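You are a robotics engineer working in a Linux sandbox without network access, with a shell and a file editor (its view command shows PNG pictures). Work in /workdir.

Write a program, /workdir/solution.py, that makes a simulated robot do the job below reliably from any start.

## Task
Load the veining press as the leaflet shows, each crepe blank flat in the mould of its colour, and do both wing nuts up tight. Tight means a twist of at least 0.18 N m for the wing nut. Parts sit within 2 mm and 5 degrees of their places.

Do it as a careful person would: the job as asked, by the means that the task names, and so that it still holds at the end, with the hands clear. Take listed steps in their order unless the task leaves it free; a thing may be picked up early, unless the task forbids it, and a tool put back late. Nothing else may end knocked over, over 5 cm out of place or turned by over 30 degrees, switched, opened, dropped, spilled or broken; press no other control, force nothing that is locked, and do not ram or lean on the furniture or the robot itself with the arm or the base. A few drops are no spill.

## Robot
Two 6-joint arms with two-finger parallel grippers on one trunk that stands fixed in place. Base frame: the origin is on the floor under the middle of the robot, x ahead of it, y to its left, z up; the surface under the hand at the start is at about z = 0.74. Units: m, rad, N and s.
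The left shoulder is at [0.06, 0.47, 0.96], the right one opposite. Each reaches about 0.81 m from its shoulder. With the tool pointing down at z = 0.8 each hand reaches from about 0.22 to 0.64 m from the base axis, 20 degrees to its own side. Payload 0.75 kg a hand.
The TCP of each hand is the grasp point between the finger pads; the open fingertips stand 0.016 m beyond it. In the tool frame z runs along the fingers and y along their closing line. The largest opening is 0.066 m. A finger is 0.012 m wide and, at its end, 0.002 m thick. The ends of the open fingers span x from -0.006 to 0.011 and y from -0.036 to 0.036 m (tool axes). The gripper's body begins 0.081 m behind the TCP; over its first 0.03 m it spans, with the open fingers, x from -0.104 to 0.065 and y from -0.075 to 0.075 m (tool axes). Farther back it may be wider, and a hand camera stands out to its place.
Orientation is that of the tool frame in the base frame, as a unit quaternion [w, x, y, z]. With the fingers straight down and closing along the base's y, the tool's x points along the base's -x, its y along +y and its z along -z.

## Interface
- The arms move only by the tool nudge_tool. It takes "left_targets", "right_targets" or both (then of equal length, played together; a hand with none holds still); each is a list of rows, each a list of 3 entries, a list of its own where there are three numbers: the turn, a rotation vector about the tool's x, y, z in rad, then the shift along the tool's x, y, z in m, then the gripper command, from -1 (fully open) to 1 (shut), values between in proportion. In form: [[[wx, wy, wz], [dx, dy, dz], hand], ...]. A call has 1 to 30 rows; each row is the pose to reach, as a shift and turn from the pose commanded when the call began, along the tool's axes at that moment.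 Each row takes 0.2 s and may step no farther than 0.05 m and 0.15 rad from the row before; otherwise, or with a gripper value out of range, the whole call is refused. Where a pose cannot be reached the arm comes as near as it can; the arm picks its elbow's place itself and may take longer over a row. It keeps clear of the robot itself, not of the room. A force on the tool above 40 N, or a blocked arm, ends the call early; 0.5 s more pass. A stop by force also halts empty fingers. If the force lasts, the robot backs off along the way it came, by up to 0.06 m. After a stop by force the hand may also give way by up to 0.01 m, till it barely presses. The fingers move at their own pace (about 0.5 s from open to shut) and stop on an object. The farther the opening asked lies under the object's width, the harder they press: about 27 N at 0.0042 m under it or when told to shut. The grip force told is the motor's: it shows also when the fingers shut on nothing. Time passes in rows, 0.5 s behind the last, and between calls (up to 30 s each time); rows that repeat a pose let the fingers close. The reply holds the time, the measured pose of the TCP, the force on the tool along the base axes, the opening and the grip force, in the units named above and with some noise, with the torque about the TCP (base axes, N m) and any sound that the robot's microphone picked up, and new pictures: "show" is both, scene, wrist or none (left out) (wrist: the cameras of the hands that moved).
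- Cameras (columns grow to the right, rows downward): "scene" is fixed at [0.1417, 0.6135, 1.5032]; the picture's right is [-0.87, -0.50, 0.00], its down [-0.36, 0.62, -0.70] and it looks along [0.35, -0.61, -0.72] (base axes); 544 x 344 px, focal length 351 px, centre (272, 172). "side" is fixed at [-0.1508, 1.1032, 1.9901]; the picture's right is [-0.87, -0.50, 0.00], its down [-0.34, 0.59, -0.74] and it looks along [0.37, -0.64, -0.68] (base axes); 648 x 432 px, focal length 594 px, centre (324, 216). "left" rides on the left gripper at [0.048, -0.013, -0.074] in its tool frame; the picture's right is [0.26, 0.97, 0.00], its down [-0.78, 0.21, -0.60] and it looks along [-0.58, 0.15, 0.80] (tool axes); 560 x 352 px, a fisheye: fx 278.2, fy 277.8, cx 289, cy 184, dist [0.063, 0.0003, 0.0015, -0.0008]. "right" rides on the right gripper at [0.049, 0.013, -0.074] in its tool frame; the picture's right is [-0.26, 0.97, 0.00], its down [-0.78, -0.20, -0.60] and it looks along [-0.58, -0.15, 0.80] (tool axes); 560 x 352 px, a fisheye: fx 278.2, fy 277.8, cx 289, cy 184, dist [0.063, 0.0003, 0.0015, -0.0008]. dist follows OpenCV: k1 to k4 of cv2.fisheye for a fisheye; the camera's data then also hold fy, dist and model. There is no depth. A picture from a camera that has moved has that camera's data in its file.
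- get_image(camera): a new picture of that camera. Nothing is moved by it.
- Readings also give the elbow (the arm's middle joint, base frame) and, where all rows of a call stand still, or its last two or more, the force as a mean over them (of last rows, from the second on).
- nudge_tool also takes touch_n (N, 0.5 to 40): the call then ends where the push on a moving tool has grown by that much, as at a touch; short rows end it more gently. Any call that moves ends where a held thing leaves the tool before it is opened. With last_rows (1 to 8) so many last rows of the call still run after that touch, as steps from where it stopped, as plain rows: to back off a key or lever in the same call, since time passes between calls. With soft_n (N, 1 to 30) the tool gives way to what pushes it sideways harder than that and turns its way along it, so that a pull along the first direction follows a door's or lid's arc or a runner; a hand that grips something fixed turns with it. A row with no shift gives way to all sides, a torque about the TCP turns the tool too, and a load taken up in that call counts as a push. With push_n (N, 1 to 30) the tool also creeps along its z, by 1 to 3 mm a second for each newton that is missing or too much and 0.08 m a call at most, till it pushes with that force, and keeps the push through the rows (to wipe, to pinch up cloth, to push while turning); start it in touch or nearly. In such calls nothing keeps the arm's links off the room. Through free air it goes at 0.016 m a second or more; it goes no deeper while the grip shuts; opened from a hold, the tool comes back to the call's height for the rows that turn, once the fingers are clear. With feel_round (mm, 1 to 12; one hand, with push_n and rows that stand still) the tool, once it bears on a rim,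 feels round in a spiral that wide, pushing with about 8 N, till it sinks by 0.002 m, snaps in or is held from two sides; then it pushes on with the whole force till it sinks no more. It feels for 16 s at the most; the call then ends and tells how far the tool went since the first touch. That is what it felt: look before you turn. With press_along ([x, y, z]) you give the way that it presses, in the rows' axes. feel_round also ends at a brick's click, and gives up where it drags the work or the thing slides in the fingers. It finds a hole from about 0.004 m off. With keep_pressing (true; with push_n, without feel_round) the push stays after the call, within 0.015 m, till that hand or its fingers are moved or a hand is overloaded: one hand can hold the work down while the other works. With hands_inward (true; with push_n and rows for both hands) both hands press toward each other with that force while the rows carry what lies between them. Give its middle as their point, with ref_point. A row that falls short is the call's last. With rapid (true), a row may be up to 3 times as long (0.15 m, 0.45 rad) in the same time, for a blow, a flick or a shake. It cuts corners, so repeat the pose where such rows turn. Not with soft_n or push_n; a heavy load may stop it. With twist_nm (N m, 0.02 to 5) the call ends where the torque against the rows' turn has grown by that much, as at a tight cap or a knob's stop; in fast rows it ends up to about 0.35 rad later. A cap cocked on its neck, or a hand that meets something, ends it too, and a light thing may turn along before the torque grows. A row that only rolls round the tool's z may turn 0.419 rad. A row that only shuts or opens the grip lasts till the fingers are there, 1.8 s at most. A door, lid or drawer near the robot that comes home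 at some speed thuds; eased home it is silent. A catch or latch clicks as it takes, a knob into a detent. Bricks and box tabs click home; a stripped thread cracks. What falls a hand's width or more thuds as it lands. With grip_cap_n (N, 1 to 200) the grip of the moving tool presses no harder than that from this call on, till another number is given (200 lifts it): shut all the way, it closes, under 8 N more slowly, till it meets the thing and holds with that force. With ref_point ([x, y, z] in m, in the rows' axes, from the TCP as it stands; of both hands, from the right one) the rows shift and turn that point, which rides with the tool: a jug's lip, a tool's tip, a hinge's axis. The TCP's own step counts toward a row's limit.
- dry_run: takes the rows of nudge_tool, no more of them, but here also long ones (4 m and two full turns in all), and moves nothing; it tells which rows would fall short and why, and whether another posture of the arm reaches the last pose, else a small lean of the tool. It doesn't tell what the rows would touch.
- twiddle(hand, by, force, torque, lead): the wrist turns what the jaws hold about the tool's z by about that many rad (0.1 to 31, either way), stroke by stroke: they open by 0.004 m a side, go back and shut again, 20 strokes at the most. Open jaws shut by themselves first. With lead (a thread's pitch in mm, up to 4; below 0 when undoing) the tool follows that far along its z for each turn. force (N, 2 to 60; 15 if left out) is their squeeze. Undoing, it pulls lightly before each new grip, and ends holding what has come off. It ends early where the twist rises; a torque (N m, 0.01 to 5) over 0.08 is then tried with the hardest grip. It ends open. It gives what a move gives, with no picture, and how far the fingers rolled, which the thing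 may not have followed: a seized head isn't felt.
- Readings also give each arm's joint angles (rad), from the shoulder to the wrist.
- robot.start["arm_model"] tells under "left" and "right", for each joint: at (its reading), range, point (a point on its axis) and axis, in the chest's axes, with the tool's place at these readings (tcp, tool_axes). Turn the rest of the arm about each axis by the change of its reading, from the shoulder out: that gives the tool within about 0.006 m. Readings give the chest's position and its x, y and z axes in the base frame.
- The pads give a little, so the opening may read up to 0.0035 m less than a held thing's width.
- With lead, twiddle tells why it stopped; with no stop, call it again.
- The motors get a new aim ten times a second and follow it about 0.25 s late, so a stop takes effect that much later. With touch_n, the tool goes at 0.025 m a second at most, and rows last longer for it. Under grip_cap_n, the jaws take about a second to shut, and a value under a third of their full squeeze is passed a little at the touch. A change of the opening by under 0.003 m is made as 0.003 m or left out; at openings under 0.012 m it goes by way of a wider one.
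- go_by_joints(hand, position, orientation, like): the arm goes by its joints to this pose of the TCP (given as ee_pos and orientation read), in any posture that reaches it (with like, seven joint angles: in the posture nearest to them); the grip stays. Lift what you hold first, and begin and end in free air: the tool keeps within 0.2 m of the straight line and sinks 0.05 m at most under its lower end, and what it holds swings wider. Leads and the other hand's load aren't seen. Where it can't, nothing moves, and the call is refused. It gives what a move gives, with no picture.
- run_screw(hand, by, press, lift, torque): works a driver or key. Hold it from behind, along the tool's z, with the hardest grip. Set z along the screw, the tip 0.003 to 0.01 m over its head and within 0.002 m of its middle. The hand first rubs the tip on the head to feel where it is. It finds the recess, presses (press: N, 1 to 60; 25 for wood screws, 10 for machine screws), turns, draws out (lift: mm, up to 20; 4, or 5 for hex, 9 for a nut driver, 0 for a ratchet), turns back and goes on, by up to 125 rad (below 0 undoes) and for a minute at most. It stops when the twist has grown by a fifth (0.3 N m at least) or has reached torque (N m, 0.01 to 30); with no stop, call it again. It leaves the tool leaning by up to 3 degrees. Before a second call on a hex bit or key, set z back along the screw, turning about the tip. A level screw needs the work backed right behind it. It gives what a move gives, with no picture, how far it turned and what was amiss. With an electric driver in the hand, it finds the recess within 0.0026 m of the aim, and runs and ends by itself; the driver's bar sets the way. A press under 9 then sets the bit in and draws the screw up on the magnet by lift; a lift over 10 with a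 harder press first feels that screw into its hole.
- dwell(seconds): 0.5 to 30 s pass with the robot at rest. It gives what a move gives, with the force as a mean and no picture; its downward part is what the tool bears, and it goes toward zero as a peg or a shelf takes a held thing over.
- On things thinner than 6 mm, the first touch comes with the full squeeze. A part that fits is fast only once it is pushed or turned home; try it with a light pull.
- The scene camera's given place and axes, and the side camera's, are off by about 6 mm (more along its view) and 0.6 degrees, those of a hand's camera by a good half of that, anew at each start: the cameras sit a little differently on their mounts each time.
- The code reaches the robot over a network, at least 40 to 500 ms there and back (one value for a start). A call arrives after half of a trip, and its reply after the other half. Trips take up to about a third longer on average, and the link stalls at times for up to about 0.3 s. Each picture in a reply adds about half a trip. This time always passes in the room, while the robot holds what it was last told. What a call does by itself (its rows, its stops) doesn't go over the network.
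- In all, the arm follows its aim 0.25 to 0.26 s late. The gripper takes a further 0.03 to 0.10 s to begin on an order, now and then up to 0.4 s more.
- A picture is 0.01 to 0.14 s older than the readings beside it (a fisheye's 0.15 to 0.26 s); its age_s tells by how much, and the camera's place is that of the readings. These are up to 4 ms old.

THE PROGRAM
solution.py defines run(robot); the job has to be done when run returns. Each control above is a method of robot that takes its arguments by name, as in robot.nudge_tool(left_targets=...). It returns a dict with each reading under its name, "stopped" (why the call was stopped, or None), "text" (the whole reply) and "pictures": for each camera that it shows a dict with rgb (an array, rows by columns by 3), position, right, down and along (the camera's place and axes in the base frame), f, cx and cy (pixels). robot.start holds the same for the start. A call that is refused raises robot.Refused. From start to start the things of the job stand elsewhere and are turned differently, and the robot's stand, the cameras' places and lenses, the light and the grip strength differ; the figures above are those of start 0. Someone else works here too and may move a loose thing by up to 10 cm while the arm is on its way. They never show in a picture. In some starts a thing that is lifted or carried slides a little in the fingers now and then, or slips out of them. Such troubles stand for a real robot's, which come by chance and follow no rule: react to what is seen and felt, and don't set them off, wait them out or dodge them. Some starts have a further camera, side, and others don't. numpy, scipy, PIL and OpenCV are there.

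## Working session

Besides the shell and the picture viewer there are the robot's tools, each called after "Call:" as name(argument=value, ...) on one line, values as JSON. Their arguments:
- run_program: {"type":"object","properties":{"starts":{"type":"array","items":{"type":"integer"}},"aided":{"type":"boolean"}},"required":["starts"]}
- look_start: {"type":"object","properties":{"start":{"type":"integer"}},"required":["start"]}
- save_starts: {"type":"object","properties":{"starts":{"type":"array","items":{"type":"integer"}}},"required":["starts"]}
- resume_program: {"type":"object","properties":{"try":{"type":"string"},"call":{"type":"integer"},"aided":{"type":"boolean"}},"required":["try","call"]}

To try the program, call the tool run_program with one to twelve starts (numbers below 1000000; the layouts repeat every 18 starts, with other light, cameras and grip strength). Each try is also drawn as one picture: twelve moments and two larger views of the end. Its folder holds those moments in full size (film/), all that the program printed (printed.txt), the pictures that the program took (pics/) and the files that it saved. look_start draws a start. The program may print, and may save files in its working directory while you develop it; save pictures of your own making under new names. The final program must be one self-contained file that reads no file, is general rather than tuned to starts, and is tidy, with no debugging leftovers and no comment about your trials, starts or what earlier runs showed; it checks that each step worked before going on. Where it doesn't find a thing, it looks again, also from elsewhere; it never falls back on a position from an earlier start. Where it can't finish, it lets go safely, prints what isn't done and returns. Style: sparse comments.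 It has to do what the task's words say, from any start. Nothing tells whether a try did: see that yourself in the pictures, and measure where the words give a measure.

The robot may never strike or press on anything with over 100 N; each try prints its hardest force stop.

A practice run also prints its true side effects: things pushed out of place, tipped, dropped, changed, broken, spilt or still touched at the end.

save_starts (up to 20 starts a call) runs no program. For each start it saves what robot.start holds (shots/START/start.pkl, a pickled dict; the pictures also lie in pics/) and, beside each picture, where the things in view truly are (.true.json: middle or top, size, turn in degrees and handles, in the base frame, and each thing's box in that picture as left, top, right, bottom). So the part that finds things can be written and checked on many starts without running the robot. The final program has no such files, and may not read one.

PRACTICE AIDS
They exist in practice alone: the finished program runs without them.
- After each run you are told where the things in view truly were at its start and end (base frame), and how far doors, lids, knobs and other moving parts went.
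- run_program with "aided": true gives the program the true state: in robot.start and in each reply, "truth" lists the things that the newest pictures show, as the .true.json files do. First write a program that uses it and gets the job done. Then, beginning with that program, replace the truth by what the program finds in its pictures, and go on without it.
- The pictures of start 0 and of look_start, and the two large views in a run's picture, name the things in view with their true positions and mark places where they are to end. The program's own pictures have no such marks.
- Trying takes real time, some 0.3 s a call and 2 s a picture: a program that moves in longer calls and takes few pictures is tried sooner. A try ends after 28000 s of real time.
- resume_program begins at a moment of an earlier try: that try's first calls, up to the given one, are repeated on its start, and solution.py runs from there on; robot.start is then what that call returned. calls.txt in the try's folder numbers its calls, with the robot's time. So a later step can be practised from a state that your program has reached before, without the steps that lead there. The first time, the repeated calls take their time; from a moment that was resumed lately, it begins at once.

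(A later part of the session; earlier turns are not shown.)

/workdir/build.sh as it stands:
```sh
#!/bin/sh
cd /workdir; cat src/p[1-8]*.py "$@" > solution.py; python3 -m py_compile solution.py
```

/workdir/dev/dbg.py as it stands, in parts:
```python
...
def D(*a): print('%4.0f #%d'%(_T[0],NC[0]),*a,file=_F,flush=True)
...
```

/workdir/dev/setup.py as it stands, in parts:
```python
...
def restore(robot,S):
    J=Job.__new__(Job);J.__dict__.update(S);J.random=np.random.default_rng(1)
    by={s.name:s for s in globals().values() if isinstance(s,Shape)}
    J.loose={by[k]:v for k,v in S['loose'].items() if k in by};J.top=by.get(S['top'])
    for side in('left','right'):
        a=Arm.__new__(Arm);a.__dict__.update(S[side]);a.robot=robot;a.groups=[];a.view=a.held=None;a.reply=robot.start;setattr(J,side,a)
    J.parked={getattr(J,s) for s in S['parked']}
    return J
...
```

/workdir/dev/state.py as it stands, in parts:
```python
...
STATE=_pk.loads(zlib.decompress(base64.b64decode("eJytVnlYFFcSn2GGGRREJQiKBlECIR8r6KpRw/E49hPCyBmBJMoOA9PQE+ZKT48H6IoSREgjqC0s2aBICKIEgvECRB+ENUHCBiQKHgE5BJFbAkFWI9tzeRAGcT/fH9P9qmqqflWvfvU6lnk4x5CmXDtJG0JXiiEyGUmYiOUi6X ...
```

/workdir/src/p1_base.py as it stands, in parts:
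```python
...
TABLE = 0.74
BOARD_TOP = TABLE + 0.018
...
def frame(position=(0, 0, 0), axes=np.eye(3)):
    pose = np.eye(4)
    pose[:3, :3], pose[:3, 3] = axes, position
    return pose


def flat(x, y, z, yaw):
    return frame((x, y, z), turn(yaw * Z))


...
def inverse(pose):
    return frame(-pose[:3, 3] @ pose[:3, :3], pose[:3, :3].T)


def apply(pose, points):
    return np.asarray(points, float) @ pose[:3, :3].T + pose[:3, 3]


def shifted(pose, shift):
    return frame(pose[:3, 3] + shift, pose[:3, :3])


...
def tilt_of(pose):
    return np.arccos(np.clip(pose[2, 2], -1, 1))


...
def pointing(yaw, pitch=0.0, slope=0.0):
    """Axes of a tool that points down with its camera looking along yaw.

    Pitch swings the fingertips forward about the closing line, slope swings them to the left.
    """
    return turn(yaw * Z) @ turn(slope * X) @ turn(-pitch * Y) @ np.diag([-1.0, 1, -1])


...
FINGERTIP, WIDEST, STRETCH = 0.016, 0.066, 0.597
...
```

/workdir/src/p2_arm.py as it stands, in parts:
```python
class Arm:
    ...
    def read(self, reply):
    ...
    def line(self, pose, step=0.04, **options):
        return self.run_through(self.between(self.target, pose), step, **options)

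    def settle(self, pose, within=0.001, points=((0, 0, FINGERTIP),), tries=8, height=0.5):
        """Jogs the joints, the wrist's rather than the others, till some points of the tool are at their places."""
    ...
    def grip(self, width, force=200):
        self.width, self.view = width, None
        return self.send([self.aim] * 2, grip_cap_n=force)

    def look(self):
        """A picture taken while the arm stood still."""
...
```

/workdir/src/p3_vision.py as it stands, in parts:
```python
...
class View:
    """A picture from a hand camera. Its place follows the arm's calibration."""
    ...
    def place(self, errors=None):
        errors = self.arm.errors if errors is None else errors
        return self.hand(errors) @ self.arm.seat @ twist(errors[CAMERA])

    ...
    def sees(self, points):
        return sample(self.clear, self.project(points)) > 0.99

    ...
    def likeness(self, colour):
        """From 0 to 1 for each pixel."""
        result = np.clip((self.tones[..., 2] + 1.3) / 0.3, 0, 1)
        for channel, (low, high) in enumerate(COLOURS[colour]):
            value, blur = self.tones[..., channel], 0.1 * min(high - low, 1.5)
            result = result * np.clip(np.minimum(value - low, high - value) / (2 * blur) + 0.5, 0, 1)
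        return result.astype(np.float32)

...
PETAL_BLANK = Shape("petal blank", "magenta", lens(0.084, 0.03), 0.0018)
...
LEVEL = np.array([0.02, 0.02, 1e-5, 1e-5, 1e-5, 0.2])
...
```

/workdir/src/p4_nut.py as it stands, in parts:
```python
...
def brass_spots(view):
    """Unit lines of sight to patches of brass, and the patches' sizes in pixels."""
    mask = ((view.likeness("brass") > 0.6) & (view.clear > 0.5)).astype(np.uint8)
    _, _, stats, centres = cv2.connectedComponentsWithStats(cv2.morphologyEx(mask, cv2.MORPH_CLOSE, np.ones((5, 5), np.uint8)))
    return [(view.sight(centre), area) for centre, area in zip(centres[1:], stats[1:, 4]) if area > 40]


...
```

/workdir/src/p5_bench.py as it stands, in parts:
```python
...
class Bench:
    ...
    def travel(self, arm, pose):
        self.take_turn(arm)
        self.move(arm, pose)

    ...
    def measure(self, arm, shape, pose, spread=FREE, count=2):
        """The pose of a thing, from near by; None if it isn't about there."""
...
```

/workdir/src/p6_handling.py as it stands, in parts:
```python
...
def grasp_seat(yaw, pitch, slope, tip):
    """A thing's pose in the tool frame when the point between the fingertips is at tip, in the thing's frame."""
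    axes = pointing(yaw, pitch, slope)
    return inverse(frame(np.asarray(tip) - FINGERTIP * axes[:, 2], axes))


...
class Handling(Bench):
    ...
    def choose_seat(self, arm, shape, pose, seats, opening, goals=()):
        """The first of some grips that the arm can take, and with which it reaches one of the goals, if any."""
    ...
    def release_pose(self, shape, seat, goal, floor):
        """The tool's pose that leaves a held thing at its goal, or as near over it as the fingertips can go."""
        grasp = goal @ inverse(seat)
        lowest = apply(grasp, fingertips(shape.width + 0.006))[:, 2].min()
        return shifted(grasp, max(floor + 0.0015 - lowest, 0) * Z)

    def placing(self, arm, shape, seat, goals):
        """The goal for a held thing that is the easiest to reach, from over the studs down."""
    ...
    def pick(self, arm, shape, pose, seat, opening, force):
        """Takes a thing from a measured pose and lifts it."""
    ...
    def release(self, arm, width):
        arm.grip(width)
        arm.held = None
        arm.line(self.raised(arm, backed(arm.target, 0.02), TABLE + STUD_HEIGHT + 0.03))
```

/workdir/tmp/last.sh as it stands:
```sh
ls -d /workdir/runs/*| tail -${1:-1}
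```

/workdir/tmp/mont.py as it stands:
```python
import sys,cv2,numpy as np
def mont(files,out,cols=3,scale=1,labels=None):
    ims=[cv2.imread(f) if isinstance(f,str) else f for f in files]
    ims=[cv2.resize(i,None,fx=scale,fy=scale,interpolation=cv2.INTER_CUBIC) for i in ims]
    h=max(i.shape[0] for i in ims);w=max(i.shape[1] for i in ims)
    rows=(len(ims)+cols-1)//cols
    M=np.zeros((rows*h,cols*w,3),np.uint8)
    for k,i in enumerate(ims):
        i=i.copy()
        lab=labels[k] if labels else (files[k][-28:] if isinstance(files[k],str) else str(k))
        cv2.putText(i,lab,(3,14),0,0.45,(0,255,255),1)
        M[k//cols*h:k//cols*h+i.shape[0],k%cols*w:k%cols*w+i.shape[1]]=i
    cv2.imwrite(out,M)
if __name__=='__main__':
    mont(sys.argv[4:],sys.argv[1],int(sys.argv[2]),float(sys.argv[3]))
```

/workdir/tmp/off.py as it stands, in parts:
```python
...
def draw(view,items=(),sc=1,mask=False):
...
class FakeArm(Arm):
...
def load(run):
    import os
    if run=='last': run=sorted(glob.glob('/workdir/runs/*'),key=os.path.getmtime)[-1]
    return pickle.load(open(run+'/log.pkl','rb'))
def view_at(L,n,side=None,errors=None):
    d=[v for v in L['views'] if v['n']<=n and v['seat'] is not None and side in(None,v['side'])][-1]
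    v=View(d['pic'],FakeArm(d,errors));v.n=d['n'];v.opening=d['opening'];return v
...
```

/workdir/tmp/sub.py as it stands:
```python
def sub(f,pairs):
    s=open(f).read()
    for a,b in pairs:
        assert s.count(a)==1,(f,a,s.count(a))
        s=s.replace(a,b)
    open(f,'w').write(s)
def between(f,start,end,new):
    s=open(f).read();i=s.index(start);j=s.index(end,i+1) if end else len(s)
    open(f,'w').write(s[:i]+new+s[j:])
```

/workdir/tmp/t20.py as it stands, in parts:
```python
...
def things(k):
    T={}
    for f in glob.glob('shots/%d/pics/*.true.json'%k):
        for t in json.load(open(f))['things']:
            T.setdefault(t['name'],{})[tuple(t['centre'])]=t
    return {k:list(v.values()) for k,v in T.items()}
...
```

Call:
resume_program(try="023_start1", call=218, aided=true)

```text
start 1: the program ran to its end; ended at 496 s after 9 calls; force stops 0; side effects: press leaf is still touched; picture: runs/024_start1/film.png
truly, at the start (base frame, m): veining press base middle [0.534, 0.103, 0.788], turned -11.0 degrees; leaf mould middle [0.564, 0.377, 0.773], turned -86.0 degrees; wired leaf blank middle [0.682, -0.205, 0.767], turned -90.0 degrees; petal mould middle [0.412, 0.366, 0.773], turned -86.0 degrees; wired petal blank middle [0.617, -0.205, 0.767], turned -90.0 degrees; cover mould middle [0.64, 0.383, 0.773], turned -86.0 degrees; pressure plate middle [0.488, 0.371, 0.773], turned -86.0 degrees; thick washer middle [0.481, -0.145, 0.767], turned -90.0 degrees; thick washer middle [0.482, -0.265, 0.767], turned -90.0 degrees; wing nut middle [0.532, -0.089, 0.75], turned 25.0 degrees; wing nut middle [0.51, -0.302, 0.766], turned -11.0 degrees; blank board middle [0.582, -0.205, 0.755], turned -90.0 degrees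; blue linen napkin middle [0.527, -0.51, 0.76], its own corners [[0.515, -0.512, 0.741], [0.455, -0.566, 0.741], [0.544, -0.542, 0.787], [0.643, -0.487, 0.741]], 16% lying open
truly, at the end (base frame, m): veining press base middle [0.327, 0.007, 0.788], turned 2.0 degrees; leaf mould middle [0.327, 0.007, 0.769], turned -178.0 degrees; wired leaf blank middle [0.679, -0.192, 0.789], turned -107.0 degrees; petal mould middle [0.412, 0.366, 0.773], turned -86.0 degrees; wired petal blank middle [0.619, -0.205, 0.767], turned -90.0 degrees; cover mould middle [0.64, 0.383, 0.773], turned -86.0 degrees; pressure plate middle [0.488, 0.371, 0.773], turned -86.0 degrees; thick washer middle [0.484, -0.145, 0.767], turned -90.0 degrees; thick washer middle [0.485, -0.265, 0.767], turned -90.0 degrees; wing nut middle [0.532, -0.089, 0.75], turned 25.0 degrees; wing nut middle [0.51, -0.302, 0.766], turned -11.0 degrees; blank board middle [0.585, -0.205, 0.755], turned -90.0 degrees; mould board middle [0.526, 0.374, 0.753], turned -86.0 degrees; veining press leaflet middle [0.845, 0.066, 0.873], turned -91.0 degrees; blue linen napkin middle [0.527, -0.51, 0.76], its own corners [[0.515, -0.512, 0.741], [0.455, -0.566, 0.741], [0.544, -0.542, 0.787], [0.643, -0.487, 0.741]], 16% lying open; yellow t-shirt middle [0.568, 0.668, 0.775], its own corners (two of the hem, then the upper outer ends) [[0.628, 0.693, 0.741], [0.577, 0.646, 0.741], [0.464, 0.68, 0.742], [0.544, 0.708, 0.741]], the middle of its top edge [0.552, 0.689, 0.817], 17% lying open
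```

```bash
cd /workdir && cat $(sh tmp/last.sh)/dbg.txt | cut -c1-180; ls $(sh tmp/last.sh)/pics
```

```text
   0 #0 0 None open 18.9 F 3.2 [0.6778, -0.2065, 0.7787] [([0.682, -0.195, 0.774], -101.0, 44)]
   0 #0 1 None open 18.2 F 5.0 [0.6775, -0.2063, 0.7788] [([0.682, -0.195, 0.774], -101.0, 45)]
   0 #0 2 None open 17.9 F 4.0 [0.6774, -0.2064, 0.7791] [([0.682, -0.195, 0.775], -102.0, 45)]
   0 #0 3 stopped in row 2 (right hand): the held thing left the tool; the commanded pose is now the measured one open 1.8 F 32.6 [0.674, -0.2058, 0.7816] [([0.681, -0.191, 0.781],
   0 #0 4 None open 2.6 F 6.6 [0.674, -0.2057, 0.7816] [([0.681, -0.191, 0.781], -107.0, 83)]
   0 #0 5 None open 2.6 F 7.4 [0.6728, -0.2054, 0.7816] [([0.68, -0.191, 0.781], -107.0, 83)]
   0 #0 6 None open 2.6 F 7.2 [0.6719, -0.2063, 0.7819] [([0.679, -0.192, 0.781], -107.0, 83)]
   0 #0 7 None open 2.6 F 6.7 [0.671, -0.2063, 0.7837] [([0.678, -0.192, 0.783], -107.0, 84)]
   0 #0 8 None open 2.6 F 6.9 [0.6718, -0.2062, 0.7897] [([0.679, -0.192, 0.789], -107.0, 83)]
   0 #0 cpu 0
260_right.json
260_right.png
261_right.json
261_right.png
262_right.json
262_right.png
263_right.json
263_right.png
264_right.json
264_right.png
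266_right.json
266_right.png
267_right.json
267_right.png
268_right.json
268_right.png
269_right.json
269_right.png
```

```bash
cd /workdir && cat > dev/e18.py <<'E'
@guarded
def run(robot):
    J=restore(robot,STATE);arm=J.right;shape=PETAL_BLANK
    def T(tag):
        arm.look();D(tag,'open %.1f F %.1f tip %s'%(arm.opening*1e3,arm.reply['right_gripper_force'],apply(arm.pose,[0,0,FINGERTIP])*1e3),[(t['centre'],t['yaw'],t['tilt']) for t in arm.reply['truth'] if 'petal blank' in t['name']])
    pose=J.measure(arm,shape,J.loose[shape])
    seat=J.choose_seat(arm,shape,pose,[grasp_seat(y,p,0,(0,0,-0.002)) for p in np.arange(0,.8,.05) for y in(0,np.pi)],0.042)
    J.pick(arm,shape,pose,seat,0.042,5);T('picked')
    goal=J.placing(arm,shape,arm.held[1],[flat(0.33,-0.25,TABLE+0.03,y) for y in (0,1,2,3,4,5)])
    goal=shifted(goal,-0.03*Z)
    low=J.release_pose(shape,arm.held[1],goal,TABLE);J.travel(arm,shifted(low,0.02*Z));arm.line(low);J.release(arm,0.042);T('put')
    for depth in (0.0,-0.002,-0.005):
        pose=J.measure(arm,shape,goal,LEVEL)
        seat=J.choose_seat(arm,shape,pose,[grasp_seat(y,0,0,(0,0,0.002)) for y in(0,np.pi)],0.04)
        g=pose@inverse(seat);arm.grip(0.04);J.travel(arm,shifted(g,0.02*Z));arm.line(g);arm.settle(g,0.0007,height=1);T('over')
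        arm.line(shifted(g,(depth-0.002)*Z),0.003);T('down')
        arm.grip(0,5);T('shut');arm.line(shifted(g,0.012*Z),0.004);T('up')
        if arm.opening>0.02: arm.line(shifted(g,0*Z),0.004)
        arm.grip(0.04);arm.line(shifted(g,0.04*Z));T('left')
    pose=J.measure(arm,shape,goal,LEVEL)
    for depth,d in ((-0.002,X*0.02),(-0.008,Y*0.02)):
        pose=J.measure(arm,shape,pose,LEVEL)
        seat=J.choose_seat(arm,shape,pose,[grasp_seat(y,0,0,(0,0,0.005)) for y in(0,np.pi)],0.016)
        g=pose@inverse(seat);arm.grip(0.016);J.travel(arm,shifted(g,0.02*Z));arm.line(g);arm.settle(g,0.0007,height=1);T('over')
        arm.line(shifted(g,(depth-0.003)*Z),0.003);T('down');arm.line(shifted(arm.target,d),0.005);T('slid');arm.line(shifted(arm.pose,0.03*Z));T('left')
E
./build.sh dev/dbg.py dev/setup.py dev/state.py dev/e18.py
```

```text
(no output)
```

Call:
resume_program(try="021_start1", call=161, aided=true)

```text
start 1: the program ran to its end; ended at 610 s after 138 calls; force stops 0; side effects: none; picture: runs/025_start1/film.png
truly, at the start (base frame, m): veining press base middle [0.534, 0.103, 0.788], turned -11.0 degrees; leaf mould middle [0.564, 0.377, 0.773], turned -86.0 degrees; wired leaf blank middle [0.682, -0.205, 0.767], turned -90.0 degrees; petal mould middle [0.412, 0.366, 0.773], turned -86.0 degrees; wired petal blank middle [0.617, -0.205, 0.767], turned -90.0 degrees; cover mould middle [0.64, 0.383, 0.773], turned -86.0 degrees; pressure plate middle [0.488, 0.371, 0.773], turned -86.0 degrees; thick washer middle [0.481, -0.145, 0.767], turned -90.0 degrees; thick washer middle [0.482, -0.265, 0.767], turned -90.0 degrees; wing nut middle [0.532, -0.089, 0.75], turned 25.0 degrees; wing nut middle [0.51, -0.302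, 0.766], turned -11.0 degrees; blank board middle [0.582, -0.205, 0.755], turned -90.0 degrees; blue linen napkin middle [0.527, -0.51, 0.76], its own corners [[0.515, -0.512, 0.741], [0.455, -0.566, 0.741], [0.544, -0.542, 0.787], [0.643, -0.487, 0.741]], 16% lying open
truly, at the end (base frame, m): veining press base middle [0.328, 0.006, 0.788], turned 2.0 degrees; leaf mould middle [0.564, 0.377, 0.773], turned -86.0 degrees; wired leaf blank middle [0.682, -0.205, 0.767], turned -90.0 degrees; petal mould middle [0.412, 0.366, 0.773], turned -86.0 degrees; wired petal blank middle [0.35, -0.247, 0.741], turned 173.0 degrees; cover mould middle [0.64, 0.383, 0.773], turned -86.0 degrees; pressure plate middle [0.488, 0.371, 0.773], turned -86.0 degrees; thick washer middle [0.481, -0.145, 0.767], turned -90.0 degrees; thick washer middle [0.482, -0.265, 0.767], turned -90.0 degrees; wing nut middle [0.532, -0.089, 0.75], turned 25.0 degrees; wing nut middle [0.512, -0.303, 0.766], turned -11.0 degrees; blank board middle [0.582, -0.205, 0.755], turned -90.0 degrees; blue linen napkin middle [0.527, -0.51, 0.76], its own corners [[0.515, -0.512, 0.741], [0.455, -0.566, 0.741], [0.544, -0.542, 0.787], [0.643, -0.487, 0.741]], 16% lying open; mould board middle [0.526, 0.374, 0.753], turned -86.0 degrees; yellow t-shirt middle [0.568, 0.668, 0.775], its own corners (two of the hem, then the upper outer ends) [[0.628, 0.693, 0.741], [0.577, 0.646, 0.741], [0.464, 0.68, 0.742], [0.544, 0.708, 0.741]], the middle of its top edge [0.552, 0.689, 0.817], 17% lying open
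```

```bash
cd /workdir && cat $(sh tmp/last.sh)/dbg.txt | cut -c1-180
```

```text
 394 #9 measure right petal blank -> (618.2 -202.2 768.0 yaw -89.3 tilt 4.5)
 394 #9 choose_seat right petal blank -> pos [ 8.36 -0.   11.64] toolz [-0.52  0.   -0.85] tooly [-0. -1.  0.]
 412 #19    held petal blank m 0.73 moved [-0.98 -0.33 -0.85 -1.32  3.37  3.37]
 412 #19 pick right petal blank -> None
 414 #20 picked open 29.6 F 7.0 tip [ 616.82 -204.23  792.24] [([0.616, -0.206, 0.795], -90.0, 1)]
 425 #25 put open 41.6 F 0.1 tip [ 317.14 -246.93  852.34] [([0.329, -0.253, 0.741], 174.0, 0)]
 435 #30 measure right petal blank -> (332.0 -252.3 740.0 yaw 174.1 tilt 0.0)
 435 #30 choose_seat right petal blank -> pos [ 0.  0. 18.] toolz [ 0.  0. -1.] tooly [0. 1. 0.]
 451 #39 over open 41.6 F 0.2 tip [ 332.21 -252.41  741.91] [([0.329, -0.253, 0.741], 174.0, 0)]
 453 #41 down open 41.6 F 0.1 tip [ 332.28 -252.26  740.63] [([0.329, -0.253, 0.741], 174.0, 0)]
 457 #43 shut open 29.6 F 7.0 tip [ 332.49 -252.38  740.59] [([0.329, -0.254, 0.742], 174.0, 0)]
 460 #46 up open 29.6 F 6.5 tip [ 332.17 -253.57  753.62] [([0.328, -0.255, 0.754], 174.0, 0)]
 466 #50 left open 39.7 F 0.1 tip [ 330.17 -254.77  780.75] [([0.328, -0.256, 0.741], 174.0, 0)]
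 473 #54 measure right petal blank -> (331.2 -254.8 740.0 yaw 173.7 tilt 0.0)
 473 #54 choose_seat right petal blank -> pos [ 0.  0. 18.] toolz [ 0.  0. -1.] tooly [0. 1. 0.]
 481 #59 over open 39.7 F 0.2 tip [ 331.44 -254.81  742.3 ] [([0.328, -0.256, 0.741], 174.0, 0)]
 483 #61 down open 39.8 F 1.0 tip [ 332.59 -254.06  740.72] [([0.328, -0.256, 0.741], 174.0, 0)]
 486 #63 shut open 29.8 F 6.6 tip [ 332.23 -256.29  740.65] [([0.328, -0.258, 0.742], 173.0, 0)]
 489 #65 up open 29.8 F 6.2 tip [ 330.06 -255.96  752.99] [([0.326, -0.258, 0.754], 174.0, 0)]
 495 #69 left open 39.7 F 0.1 tip [ 331.86 -255.41  779.73] [([0.327, -0.257, 0.741], 174.0, 0)]
 504 #73 measure right petal blank -> (329.7 -256.5 740.0 yaw 173.9 tilt 0.0)
 504 #73 choose_seat right petal blank -> pos [ 0.  0. 18.] toolz [ 0.  0. -1.] tooly [0. 1. 0.]
 518 #82 over open 39.7 F 0.1 tip [ 329.91 -256.79  742.53] [([0.327, -0.257, 0.741], 174.0, 0)]
 520 #84 down open 40.2 F 0.9 tip [ 330.43 -256.8   740.5 ] [([0.327, -0.257, 0.741], 174.0, 0)]
 527 #86 shut open 34.2 F 4.5 tip [ 330.2  -258.38  740.54] [([0.326, -0.26, 0.741], 174.0, 0)]
 530 #88 up open 29.6 F 6.9 tip [ 328.97 -258.16  752.55] [([0.326, -0.26, 0.754], 174.0, 0)]
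 535 #92 left open 39.7 F 0.0 tip [ 328.85 -257.49  781.63] [([0.326, -0.26, 0.741], 174.0, 0)]
 543 #97 measure right petal blank -> (329.0 -259.5 740.0 yaw 173.4 tilt 0.0)
 555 #101 measure right petal blank -> (328.8 -259.6 740.0 yaw 174.6 tilt 0.0)
 555 #101 choose_seat right petal blank -> pos [ 0.  0. 21.] toolz [ 0.  0. -1.] tooly [0. 1. 0.]
 570 #109 over open 15.7 F 0.1 tip [ 328.62 -259.64  745.37] [([0.326, -0.26, 0.741], 174.0, 0)]
 572 #111 down open 15.8 F 0.4 tip [ 329.68 -258.84  743.42] [([0.326, -0.26, 0.741], 174.0, 0)]
 577 #115 slid open 15.7 F 0.1 tip [ 347.85 -256.62  743.66] [([0.344, -0.258, 0.741], 174.0, 0)]
 579 #117 left open 15.7 F 0.1 tip [ 347.11 -257.02  772.26] [([0.343, -0.258, 0.741], 174.0, 0)]
 588 #122 measure right petal blank -> (346.3 -257.3 740.0 yaw 174.7 tilt 0.0)
 588 #122 choose_seat right petal blank -> pos [ 0.  0. 21.] toolz [ 0.  0. -1.] tooly [0. 1. 0.]
 599 #129 over open 15.7 F 0.0 tip [ 346.53 -256.76  745.38] [([0.343, -0.258, 0.741], 174.0, 0)]
 601 #131 down open 15.7 F 0.7 tip [ 347.95 -256.08  743.32] [([0.344, -0.258, 0.741], 174.0, 0)]
 607 #136 slid open 15.7 F 0.2 tip [ 354.49 -245.49  743.26] [([0.351, -0.247, 0.741], 173.0, 0)]
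 610 #138 left open 15.7 F 0.0 tip [ 354.61 -247.47  771.68] [([0.35, -0.247, 0.741], 173.0, 0)]
 610 #138 cpu 6
```

```bash
cd /workdir && cat > dev/e19.py <<'E'
@guarded
def run(robot):
    J=restore(robot,STATE);arm=J.right
    def T(tag):
        arm.look();D(tag,'tip %s tilt %.1f F %s'%(apply(arm.pose,[0,0,FINGERTIP])*1e3,180-np.degrees(tilt_of(arm.pose)),arm.reply['right_contact_force']),[(t['centre'],t['yaw'],t['tilt']) for t in arm.reply['truth'] if t['name'] in('blank board','wired leaf blank')])
    for depth,d in ((0.015,-0.04),(0.03,-0.04),(0.045,0.08)):
        g=frame(apply(J.board,[0,-0.01,0.018+FINGERTIP]),pointing(0))
        J.travel(arm,shifted(g,0.02*Z));arm.line(g);T('over');p0=arm.pose
        arm.line(shifted(g,-depth*Z),0.01);T('down');arm.line(shifted(arm.target,d*X),0.005);T('slid');p1=arm.pose
        arm.line(p1,0.01);T('eased');arm.line(shifted(p1,0.03*Z));T('left')
        J.board=shifted(J.board,(p1-p0)[:3,3]*[1,1,0])
E
./build.sh dev/dbg.py dev/setup.py dev/state.py dev/e19.py
```

```text
(no output)
```

Call:
resume_program(try="021_start1", call=161, aided=true)

```text
start 1: the program ran to its end; ended at 439 s after 43 calls; force stops 1, the hardest at 40 N; side effects: none; picture: runs/026_start1/film.png
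truly, at the start (base frame, m): veining press base middle [0.534, 0.103, 0.788], turned -11.0 degrees; leaf mould middle [0.564, 0.377, 0.773], turned -86.0 degrees; wired leaf blank middle [0.682, -0.205, 0.767], turned -90.0 degrees; petal mould middle [0.412, 0.366, 0.773], turned -86.0 degrees; wired petal blank middle [0.617, -0.205, 0.767], turned -90.0 degrees; cover mould middle [0.64, 0.383, 0.773], turned -86.0 degrees; pressure plate middle [0.488, 0.371, 0.773], turned -86.0 degrees; thick washer middle [0.481, -0.145, 0.767], turned -90.0 degrees; thick washer middle [0.482, -0.265, 0.767], turned -90.0 degrees; wing nut middle [0.532, -0.089, 0.75], turned 25.0 degrees; wing nut middle [0.51, -0.302, 0.766], turned -11.0 degrees; blank board middle [0.582, -0.205, 0.755], turned -90.0 degrees; blue linen napkin middle [0.527, -0.51, 0.76], its own corners [[0.515, -0.512, 0.741], [0.455, -0.566, 0.741], [0.544, -0.542, 0.787], [0.643, -0.487, 0.741]], 16% lying open
truly, at the end (base frame, m): veining press base middle [0.328, 0.006, 0.788], turned 2.0 degrees; leaf mould middle [0.564, 0.377, 0.773], turned -86.0 degrees; wired leaf blank middle [0.685, -0.204, 0.767], turned -90.0 degrees; petal mould middle [0.412, 0.366, 0.773], turned -86.0 degrees; wired petal blank middle [0.62, -0.205, 0.767], turned -90.0 degrees; cover mould middle [0.64, 0.383, 0.773], turned -86.0 degrees; pressure plate middle [0.488, 0.371, 0.773], turned -86.0 degrees; thick washer middle [0.484, -0.145, 0.767], turned -90.0 degrees; thick washer middle [0.484, -0.265, 0.767], turned -90.0 degrees; wing nut middle [0.532, -0.089, 0.75], turned 25.0 degrees; wing nut middle [0.514, -0.303, 0.766], turned -10.0 degrees; blank board middle [0.584, -0.205, 0.755], turned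 -90.0 degrees; blue linen napkin middle [0.527, -0.51, 0.76], its own corners [[0.515, -0.512, 0.741], [0.455, -0.566, 0.741], [0.544, -0.542, 0.787], [0.643, -0.487, 0.741]], 16% lying open; mould board middle [0.526, 0.374, 0.753], turned -86.0 degrees; veining press leaflet middle [0.845, 0.066, 0.873], turned -91.0 degrees; yellow t-shirt middle [0.568, 0.668, 0.775], its own corners (two of the hem, then the upper outer ends) [[0.628, 0.693, 0.741], [0.577, 0.646, 0.741], [0.464, 0.68, 0.742], [0.544, 0.708, 0.741]], the middle of its top edge [0.552, 0.689, 0.817], 17% lying open
```

```bash
cd /workdir && cat $(sh tmp/last.sh)/dbg.txt | cut -c1-180; cat > tmp/t21.py <<'E'
exec(open('tmp/t20.py').read().split("if __name__")[0])
for k in range(18):
    T=things(k);b=T['blank board'][0]
    n=T.get('blue linen napkin')
    print(k,b['centre'][:2],b['yaw'],'nuts',[(t['centre'],t['yaw'],t['tilt']) for t in T['wing nut']],'nap',n and (min(c[0] for c in n[0]['corners']),max(c[1] for c in n[0]['corners'])))
E
python3 tmp/t21.py
```

```text
 388 #4 over tip [ 573.99 -203.66  758.75] tilt 0.2 F [3.0, 0.5, 0.2] [([0.682, -0.205, 0.767], -90.0, 0), ([0.582, -0.205, 0.755], -90.0, 0)]
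 390 #6 down tip [ 578.24 -201.73  759.09] tilt 0.9 F [-6.8, -3.2, 8.2] [([0.682, -0.205, 0.767], -90.0, 0), ([0.582, -0.205, 0.755], -90.0, 0)]
 395 #9 slid tip [ 545.07 -203.73  759.5 ] tilt 2.4 F [3.5, -0.1, 6.9] [([0.679, -0.205, 0.767], -90.0, 0), ([0.579, -0.205, 0.755], -90.0, 0)]
 397 #11 eased tip [ 544.57 -203.89  760.67] tilt 2.3 F [-0.1, 0.5, 0.1] [([0.679, -0.205, 0.767], -90.0, 0), ([0.579, -0.205, 0.755], -90.0, 0)]
 400 #13 left tip [ 545.58 -203.53  789.85] tilt 2.3 F [1.1, -0.4, 0.1] [([0.679, -0.205, 0.767], -90.0, 0), ([0.579, -0.205, 0.755], -90.0, 0)]
 405 #17 over tip [ 544.41 -202.99  759.5 ] tilt 0.3 F [1.0, 0.9, -0.3] [([0.679, -0.205, 0.767], -90.0, 0), ([0.579, -0.205, 0.755], -90.0, 0)]
 408 #20 down tip [ 553.09 -199.27  759.09] tilt 2.0 F [-6.4, -3.9, 23.7] [([0.679, -0.205, 0.767], -90.0, 0), ([0.579, -0.205, 0.755], -90.0, 0)]
 412 #22 slid tip [ 528.74 -201.64  760.37] tilt 5.0 F [5.0, 0.1, 17.5] [([0.678, -0.205, 0.767], -90.0, 0), ([0.578, -0.205, 0.755], -90.0, 0)]
 415 #24 eased tip [ 530.57 -200.02  761.9 ] tilt 5.5 F [1.8, 0.9, -0.8] [([0.678, -0.205, 0.767], -90.0, 0), ([0.578, -0.205, 0.755], -90.0, 0)]
 417 #26 left tip [ 529.6  -200.16  790.75] tilt 5.1 F [2.3, 0.6, -0.6] [([0.678, -0.205, 0.767], -90.0, 0), ([0.578, -0.205, 0.755], -90.0, 0)]
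 422 #29 over tip [ 527.22 -202.37  760.29] tilt 0.1 F [-1.6, -1.5, 0.1] [([0.678, -0.205, 0.767], -90.0, 0), ([0.578, -0.205, 0.755], -90.0, 0)]
 424 #30   STOP right stopped in row 7 (right hand): the force on the tool passed its limit at 40 N (the readings are from after the stop); the commanded pose is now the measured o
 425 #32 down tip [ 538.57 -196.85  759.72] tilt 2.4 F [-1.3, -0.5, 0.1] [([0.678, -0.205, 0.767], -90.0, 0), ([0.578, -0.205, 0.755], -90.0, 0)]
 429 #33   STOP right None ['right hand out of reach, approached as far as the arm can: row 15 (row 15: joint 2 at its end (1 is at the shoulder); short by 0.004 m and 0.0 rad)', '
 432 #36 slid tip [ 603.69 -193.51  759.65] tilt 2.2 F [-4.1, -1.5, 2.6] [([0.685, -0.204, 0.767], -90.0, 0), ([0.584, -0.205, 0.755], -90.0, 0)]
 435 #40 eased tip [ 604.98 -194.73  759.94] tilt 2.7 F [2.4, 2.6, 6.1] [([0.685, -0.204, 0.767], -90.0, 0), ([0.584, -0.205, 0.755], -90.0, 0)]
 439 #43 left tip [ 603.38 -200.78  774.42] tilt 1.5 F [4.5, 2.3, -0.8] [([0.685, -0.204, 0.767], -90.0, 0), ([0.584, -0.205, 0.755], -90.0, 0)]
 439 #43 cpu 1
0 [0.575, -0.228] -100.0 nuts [([0.637, -0.146, 0.766], -91.0, 90), ([0.545, -0.324, 0.766], 115.0, 90)] nap (0.432, -0.452)
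1 [0.582, -0.205] -90.0 nuts [([0.532, -0.089, 0.75], 25.0, 0), ([0.51, -0.302, 0.766], -11.0, 90)] nap (0.432, -0.452)
2 [0.577, -0.273] -88.0 nuts [([0.693, -0.334, 0.766], -175.0, 90), ([0.541, -0.394, 0.75], -179.0, 0)] nap (0.432, -0.502)
3 [0.587, -0.328] -92.0 nuts [([0.619, -0.454, 0.748], 7.0, 90), ([0.556, -0.352, 0.766], -143.0, 90)] nap (0.432, -0.552)
4 [0.58, -0.322] -85.0 nuts [([0.602, -0.202, 0.753], -124.0, 36), ([0.531, -0.348, 0.766], 43.0, 90)] nap (0.432, -0.552)
5 [0.581, -0.296] -93.0 nuts [([0.598, -0.45, 0.748], -142.0, 90), ([0.526, -0.377, 0.766], -41.0, 90)] nap (0.432, -0.552)
6 [0.584, -0.298] -93.0 nuts [([0.615, -0.173, 0.748], -40.0, 90), ([0.531, -0.396, 0.766], 170.0, 90)] nap (0.432, -0.552)
7 [0.591, -0.347] -90.0 nuts [([0.608, -0.166, 0.748], -178.0, 90), ([0.511, -0.357, 0.766], 68.0, 90)] nap (0.432, -0.552)
8 [0.577, -0.301] -84.0 nuts [([0.714, -0.369, 0.766], -135.0, 90), ([0.55, -0.407, 0.766], -66.0, 90)] nap (0.432, -0.552)
9 [0.578, -0.261] -92.0 nuts [([0.679, -0.136, 0.747], -23.0, 122), ([0.556, -0.337, 0.766], -55.0, 90)] nap (0.432, -0.502)Traceback (most recent call last):
  File "/workdir/tmp/t21.py", line 3, in <module>
    T=things(k);b=T['blank board'][0]
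                  ~^^^^^^^^^^^^^^^
KeyError: 'blank board'
```

```bash
cd /workdir && cat > dev/e19.py <<'E'
@guarded
def run(robot):
    J=restore(robot,STATE);arm=J.right
    def T(tag):
        arm.look();D(tag,'open %.1f tip %s tilt %.1f F %s'%(arm.opening*1e3,apply(arm.pose,[0,0,FINGERTIP])*1e3,180-np.degrees(tilt_of(arm.pose)),arm.reply['right_contact_force']),[(t['centre'],t['yaw'],t['tilt']) for t in arm.reply['truth'] if t['name'] in('blank board','wired leaf blank')])
    g=frame(apply(J.board,[0.06,-0.035,0.018+0.003+FINGERTIP]),pointing(0));arm.grip(0.024)
    J.travel(arm,shifted(g,0.02*Z));arm.line(g);arm.settle(g);T('over');arm.grip(0);T('shut')
    for d in (-0.04,-0.04,0.04,0.04):
        arm.line(shifted(arm.target,d*X),0.006);T('slid')
    arm.line(arm.pose);arm.grip(0.024);T('open');arm.line(shifted(arm.pose,0.03*Z));T('left')
E
./build.sh dev/dbg.py dev/setup.py dev/state.py dev/e19.py
```

```text
(no output)
```

Call:
resume_program(try="021_start1", call=161, aided=true)

```text
start 1: the program ran to its end; ended at 412 s after 21 calls; force stops 0; side effects: none; picture: runs/027_start1/film.png
truly, at the start (base frame, m): veining press base middle [0.534, 0.103, 0.788], turned -11.0 degrees; leaf mould middle [0.564, 0.377, 0.773], turned -86.0 degrees; wired leaf blank middle [0.682, -0.205, 0.767], turned -90.0 degrees; petal mould middle [0.412, 0.366, 0.773], turned -86.0 degrees; wired petal blank middle [0.617, -0.205, 0.767], turned -90.0 degrees; cover mould middle [0.64, 0.383, 0.773], turned -86.0 degrees; pressure plate middle [0.488, 0.371, 0.773], turned -86.0 degrees; thick washer middle [0.481, -0.145, 0.767], turned -90.0 degrees; thick washer middle [0.482, -0.265, 0.767], turned -90.0 degrees; wing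 nut middle [0.532, -0.089, 0.75], turned 25.0 degrees; wing nut middle [0.51, -0.302, 0.766], turned -11.0 degrees; blank board middle [0.582, -0.205, 0.755], turned -90.0 degrees; blue linen napkin middle [0.527, -0.51, 0.76], its own corners [[0.515, -0.512, 0.741], [0.455, -0.566, 0.741], [0.544, -0.542, 0.787], [0.643, -0.487, 0.741]], 16% lying open
truly, at the end (base frame, m): veining press base middle [0.328, 0.006, 0.788], turned 2.0 degrees; leaf mould middle [0.564, 0.377, 0.773], turned -86.0 degrees; wired leaf blank middle [0.679, -0.209, 0.767], turned -92.0 degrees; petal mould middle [0.412, 0.366, 0.773], turned -86.0 degrees; wired petal blank middle [0.614, -0.206, 0.767], turned -93.0 degrees; cover mould middle [0.64, 0.383, 0.773], turned -86.0 degrees; pressure plate middle [0.488, 0.371, 0.773], turned -86.0 degrees; thick washer middle [0.483, -0.14, 0.767], turned -93.0 degrees; thick washer middle [0.477, -0.26, 0.767], turned -93.0 degrees; wing nut middle [0.532, -0.088, 0.75], turned 18.0 degrees; wing nut middle [0.501, -0.297, 0.766], turned -14.0 degrees; blank board middle [0.579, -0.204, 0.755], turned -93.0 degrees; blue linen napkin middle [0.527, -0.51, 0.76], its own corners [[0.515, -0.512, 0.741], [0.455, -0.566, 0.741], [0.544, -0.542, 0.787], [0.643, -0.487, 0.741]], 16% lying open; mould board middle [0.526, 0.374, 0.753], turned -86.0 degrees; yellow t-shirt middle [0.568, 0.668, 0.775], its own corners (two of the hem, then the upper outer ends) [[0.628, 0.693, 0.741], [0.577, 0.646, 0.741], [0.464, 0.68, 0.742], [0.544, 0.708, 0.741]], the middle of its top edge [0.552, 0.689, 0.817], 17% lying open; veining press leaflet middle [0.845, 0.066, 0.873], turned -91.0 degrees
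```

```bash
cd /workdir && cat $(sh tmp/last.sh)/dbg.txt | cut -c1-180; sed -i "s/for k in range(18):/for k in range(10,18):/; s/b=T\['blank board'\]\[0\]/b=T.get('blank board',T['wired petal blank'])[0]/" tmp/t21.py; python3 tmp/t21.py; cat > tmp/v1.py <<'E'
exec(open('/workdir/tmp/off.py').read())
L=load('last')
vs=[view_at(L,v['n']) for v in L['views']]
mont([draw(v) for v in (vs[0],vs[-1])],'tmp/m1.png',2)
E
python3 tmp/v1.py
```

```text
 390 #6 over open 24.2 tip [ 548.56 -262.89  761.51] tilt 0.3 F [-0.4, 0.6, 0.7] [([0.682, -0.205, 0.767], -90.0, 0), ([0.582, -0.205, 0.755], -90.0, 0)]
 392 #8 shut open 4.6 tip [ 548.61 -262.6   761.48] tilt 0.3 F [0.0, 0.2, 0.2] [([0.682, -0.205, 0.767], -90.0, 0), ([0.582, -0.205, 0.755], -90.0, 0)]
 396 #10 slid open 4.6 tip [ 510.44 -265.14  761.5 ] tilt 0.3 F [1.6, -0.2, 0.3] [([0.648, -0.218, 0.767], -94.0, 0), ([0.548, -0.211, 0.755], -94.0, 0)]
 399 #12 slid open 4.5 tip [ 471.6  -265.11  761.64] tilt 0.4 F [1.9, 1.3, 0.1] [([0.613, -0.229, 0.767], -99.0, 0), ([0.514, -0.214, 0.755], -99.0, 0)]
 402 #14 slid open 4.5 tip [ 503.78 -259.95  761.48] tilt 0.5 F [-2.6, -0.7, -0.6] [([0.643, -0.218, 0.767], -96.0, 0), ([0.544, -0.207, 0.755], -96.0, 0)]
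 406 #16 slid open 4.5 tip [ 543.2  -259.88  761.68] tilt 0.6 F [-2.7, -1.3, 0.7] [([0.679, -0.209, 0.767], -92.0, 0), ([0.579, -0.204, 0.755], -93.0, 0)]
 409 #19 open open 24.5 tip [ 542.72 -260.67  762.14] tilt 0.8 F [-1.5, -0.5, -0.1] [([0.679, -0.209, 0.767], -92.0, 0), ([0.579, -0.204, 0.755], -93.0, 0)]
 412 #21 left open 24.5 tip [ 543.2  -260.39  791.67] tilt 0.9 F [1.3, 1.6, -1.2] [([0.679, -0.209, 0.767], -92.0, 0), ([0.579, -0.204, 0.755], -93.0, 0)]
 412 #21 cpu 1
10 [0.62, -0.205] -90.0 nuts [([0.593, -0.347, 0.748], -122.0, 90), ([0.55, -0.265, 0.768], -90.0, 0)] nap None
11 [0.576, -0.335] -99.0 nuts [([0.596, -0.433, 0.766], 122.0, 90), ([0.518, -0.328, 0.766], 93.0, 90)] nap None
12 [0.581, -0.297] -89.0 nuts [([0.575, -0.22, 0.766], 158.0, 90), ([0.542, -0.318, 0.766], -102.0, 90)] nap (0.432, -0.552)
13 [0.586, -0.339] -92.0 nuts [([0.613, -0.428, 0.766], 155.0, 90), ([0.561, -0.333, 0.766], 82.0, 90)] nap None
14 [0.585, -0.305] -90.0 nuts [([0.521, -0.435, 0.748], -18.0, 90), ([0.55, -0.365, 0.768], -90.0, 0)] nap None
15 [0.585, -0.2] -87.0 nuts [([0.538, -0.315, 0.752], -166.0, 63), ([0.539, -0.238, 0.766], -163.0, 90)] nap (0.432, -0.452)
16 [0.576, -0.246] -100.0 nuts [([0.605, -0.131, 0.751], 48.0, 72), ([0.452, -0.328, 0.766], 155.0, 90)] nap (0.432, -0.452)
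17 [0.575, -0.33] -99.0 nuts [([0.476, -0.189, 0.748], -147.0, 90), ([0.551, -0.414, 0.766], -145.0, 90)] nap (0.432, -0.552)
```

View /workdir/tmp/m1.png

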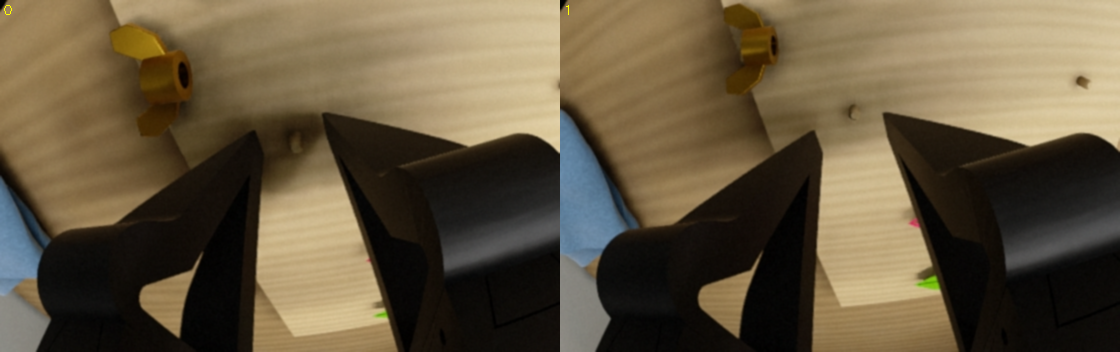

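```bash
cd /workdir && cat > tmp/ed.py <<'E'
exec(open('tmp/sub.py').read())
between('src/p4_nut.py','def brass_spots','def nut_pose','''def brass_spots(views, heights):
    """Points where the views agree on a patch of brass of a nut's size, the most certain first."""
    rays = []
    for view in views:
        mask = ((view.likeness("brass") > 0.6) & (view.clear > 0.5)).astype(np.uint8)
        mask = cv2.morphologyEx(mask, cv2.MORPH_OPEN, np.ones((3, 3), np.uint8))
        _, _, stats, centres = cv2.connectedComponentsWithStats(cv2.morphologyEx(mask, cv2.MORPH_CLOSE, np.ones((7, 7), np.uint8)))
        for centre, area in zip(centres[1:], stats[1:, 4]):
            eye, sight = view.place()[:3, 3], view.sight(centre)
            if sight[2] < -0.3 and 4e-5 < area * ((eye[2] - BOARD_TOP) / sight[2] / view.focal[0]) ** 2 < 2e-3:
                rays.append((eye, sight))
    spots = []
    while rays:
        eyes, sights = np.array(rays).transpose(1, 0, 2)
        points = np.vstack([eyes + sights * ((z - eyes[:, 2]) / sights[:, 2])[:, None] for z in heights])
        gaps = np.linalg.norm(np.cross(points[:, None] - eyes, sights), axis=2)
        best = np.argmax(np.maximum(0.015 - gaps, 0).sum(1))
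        near = gaps[best] < 0.015
        across = np.eye(3) - sights[near, :, None] * sights[near, None]
        spot = np.linalg.solve(across.sum(0) + 0.05 * np.eye(3), np.einsum("kij,kj->i", across, eyes[near]) + 0.05 * points[best])
        if near.sum() > max(0.5 * sum(view.sees(spot) for view in views), min(len(views) - 1, 1)) and spot[0] < 0.75:
            spots.append(spot)
        rays = [ray for ray, gap in zip(rays, gaps[best]) if gap > 0.022]
    return spots


''')
E
python3 tmp/ed.py; cat > tmp/t22.py <<'E'
exec(open('/workdir/tmp/off.py').read())
import os
for run in sorted(glob.glob('runs/*')):
    try:
        L=load(run);V=[v for v in L['views'] if v['side']=='right' and v.get('seat') is not None and v.get('tones') is not None and v['n']<60]
    except Exception as e: continue
    if len(V)<12 or len(L['views'][-1]['errors'])<21: continue
    E=[v for v in L['views'] if v['side']=='right'][-1]['errors']
    ns=[v['n'] for v in V];vs=[View(v['pic'],FakeArm(v,E)) for v in V if v['n']+1 not in ns]
    t=time.time();s=brass_spots(vs,[0.748,0.757,0.766]);print(run,len(vs),[(x*1e3).round().tolist() for x in s],'%.1fs'%(time.time()-t))
E
python3 tmp/t22.py
```

```text
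runs/016_start0 24 [[636.0, -147.0, 766.0], [542.0, -325.0, 765.0], [478.0, -35.0, 756.0], [489.0, 244.0, 767.0], [567.0, 260.0, 766.0]] 0.1s
runs/018_start0 20 [[637.0, -145.0, 764.0], [541.0, -326.0, 766.0], [492.0, 238.0, 770.0]] 0.1s
runs/019_start1 21 [[511.0, -300.0, 766.0], [532.0, -87.0, 753.0], [495.0, 290.0, 770.0], [572.0, 313.0, 760.0]] 0.1s
runs/021_start1 20 [[512.0, -299.0, 767.0], [533.0, -86.0, 755.0]] 0.1s
runs/025_start1 16 [[332.0, -41.0, 757.0], [510.0, -297.0, 767.0], [426.0, -19.0, 740.0]] 0.1s
runs/026_start1 15 [[684.0, -204.0, 757.0], [513.0, -322.0, 747.0], [529.0, -99.0, 764.0]] 0.1s
```

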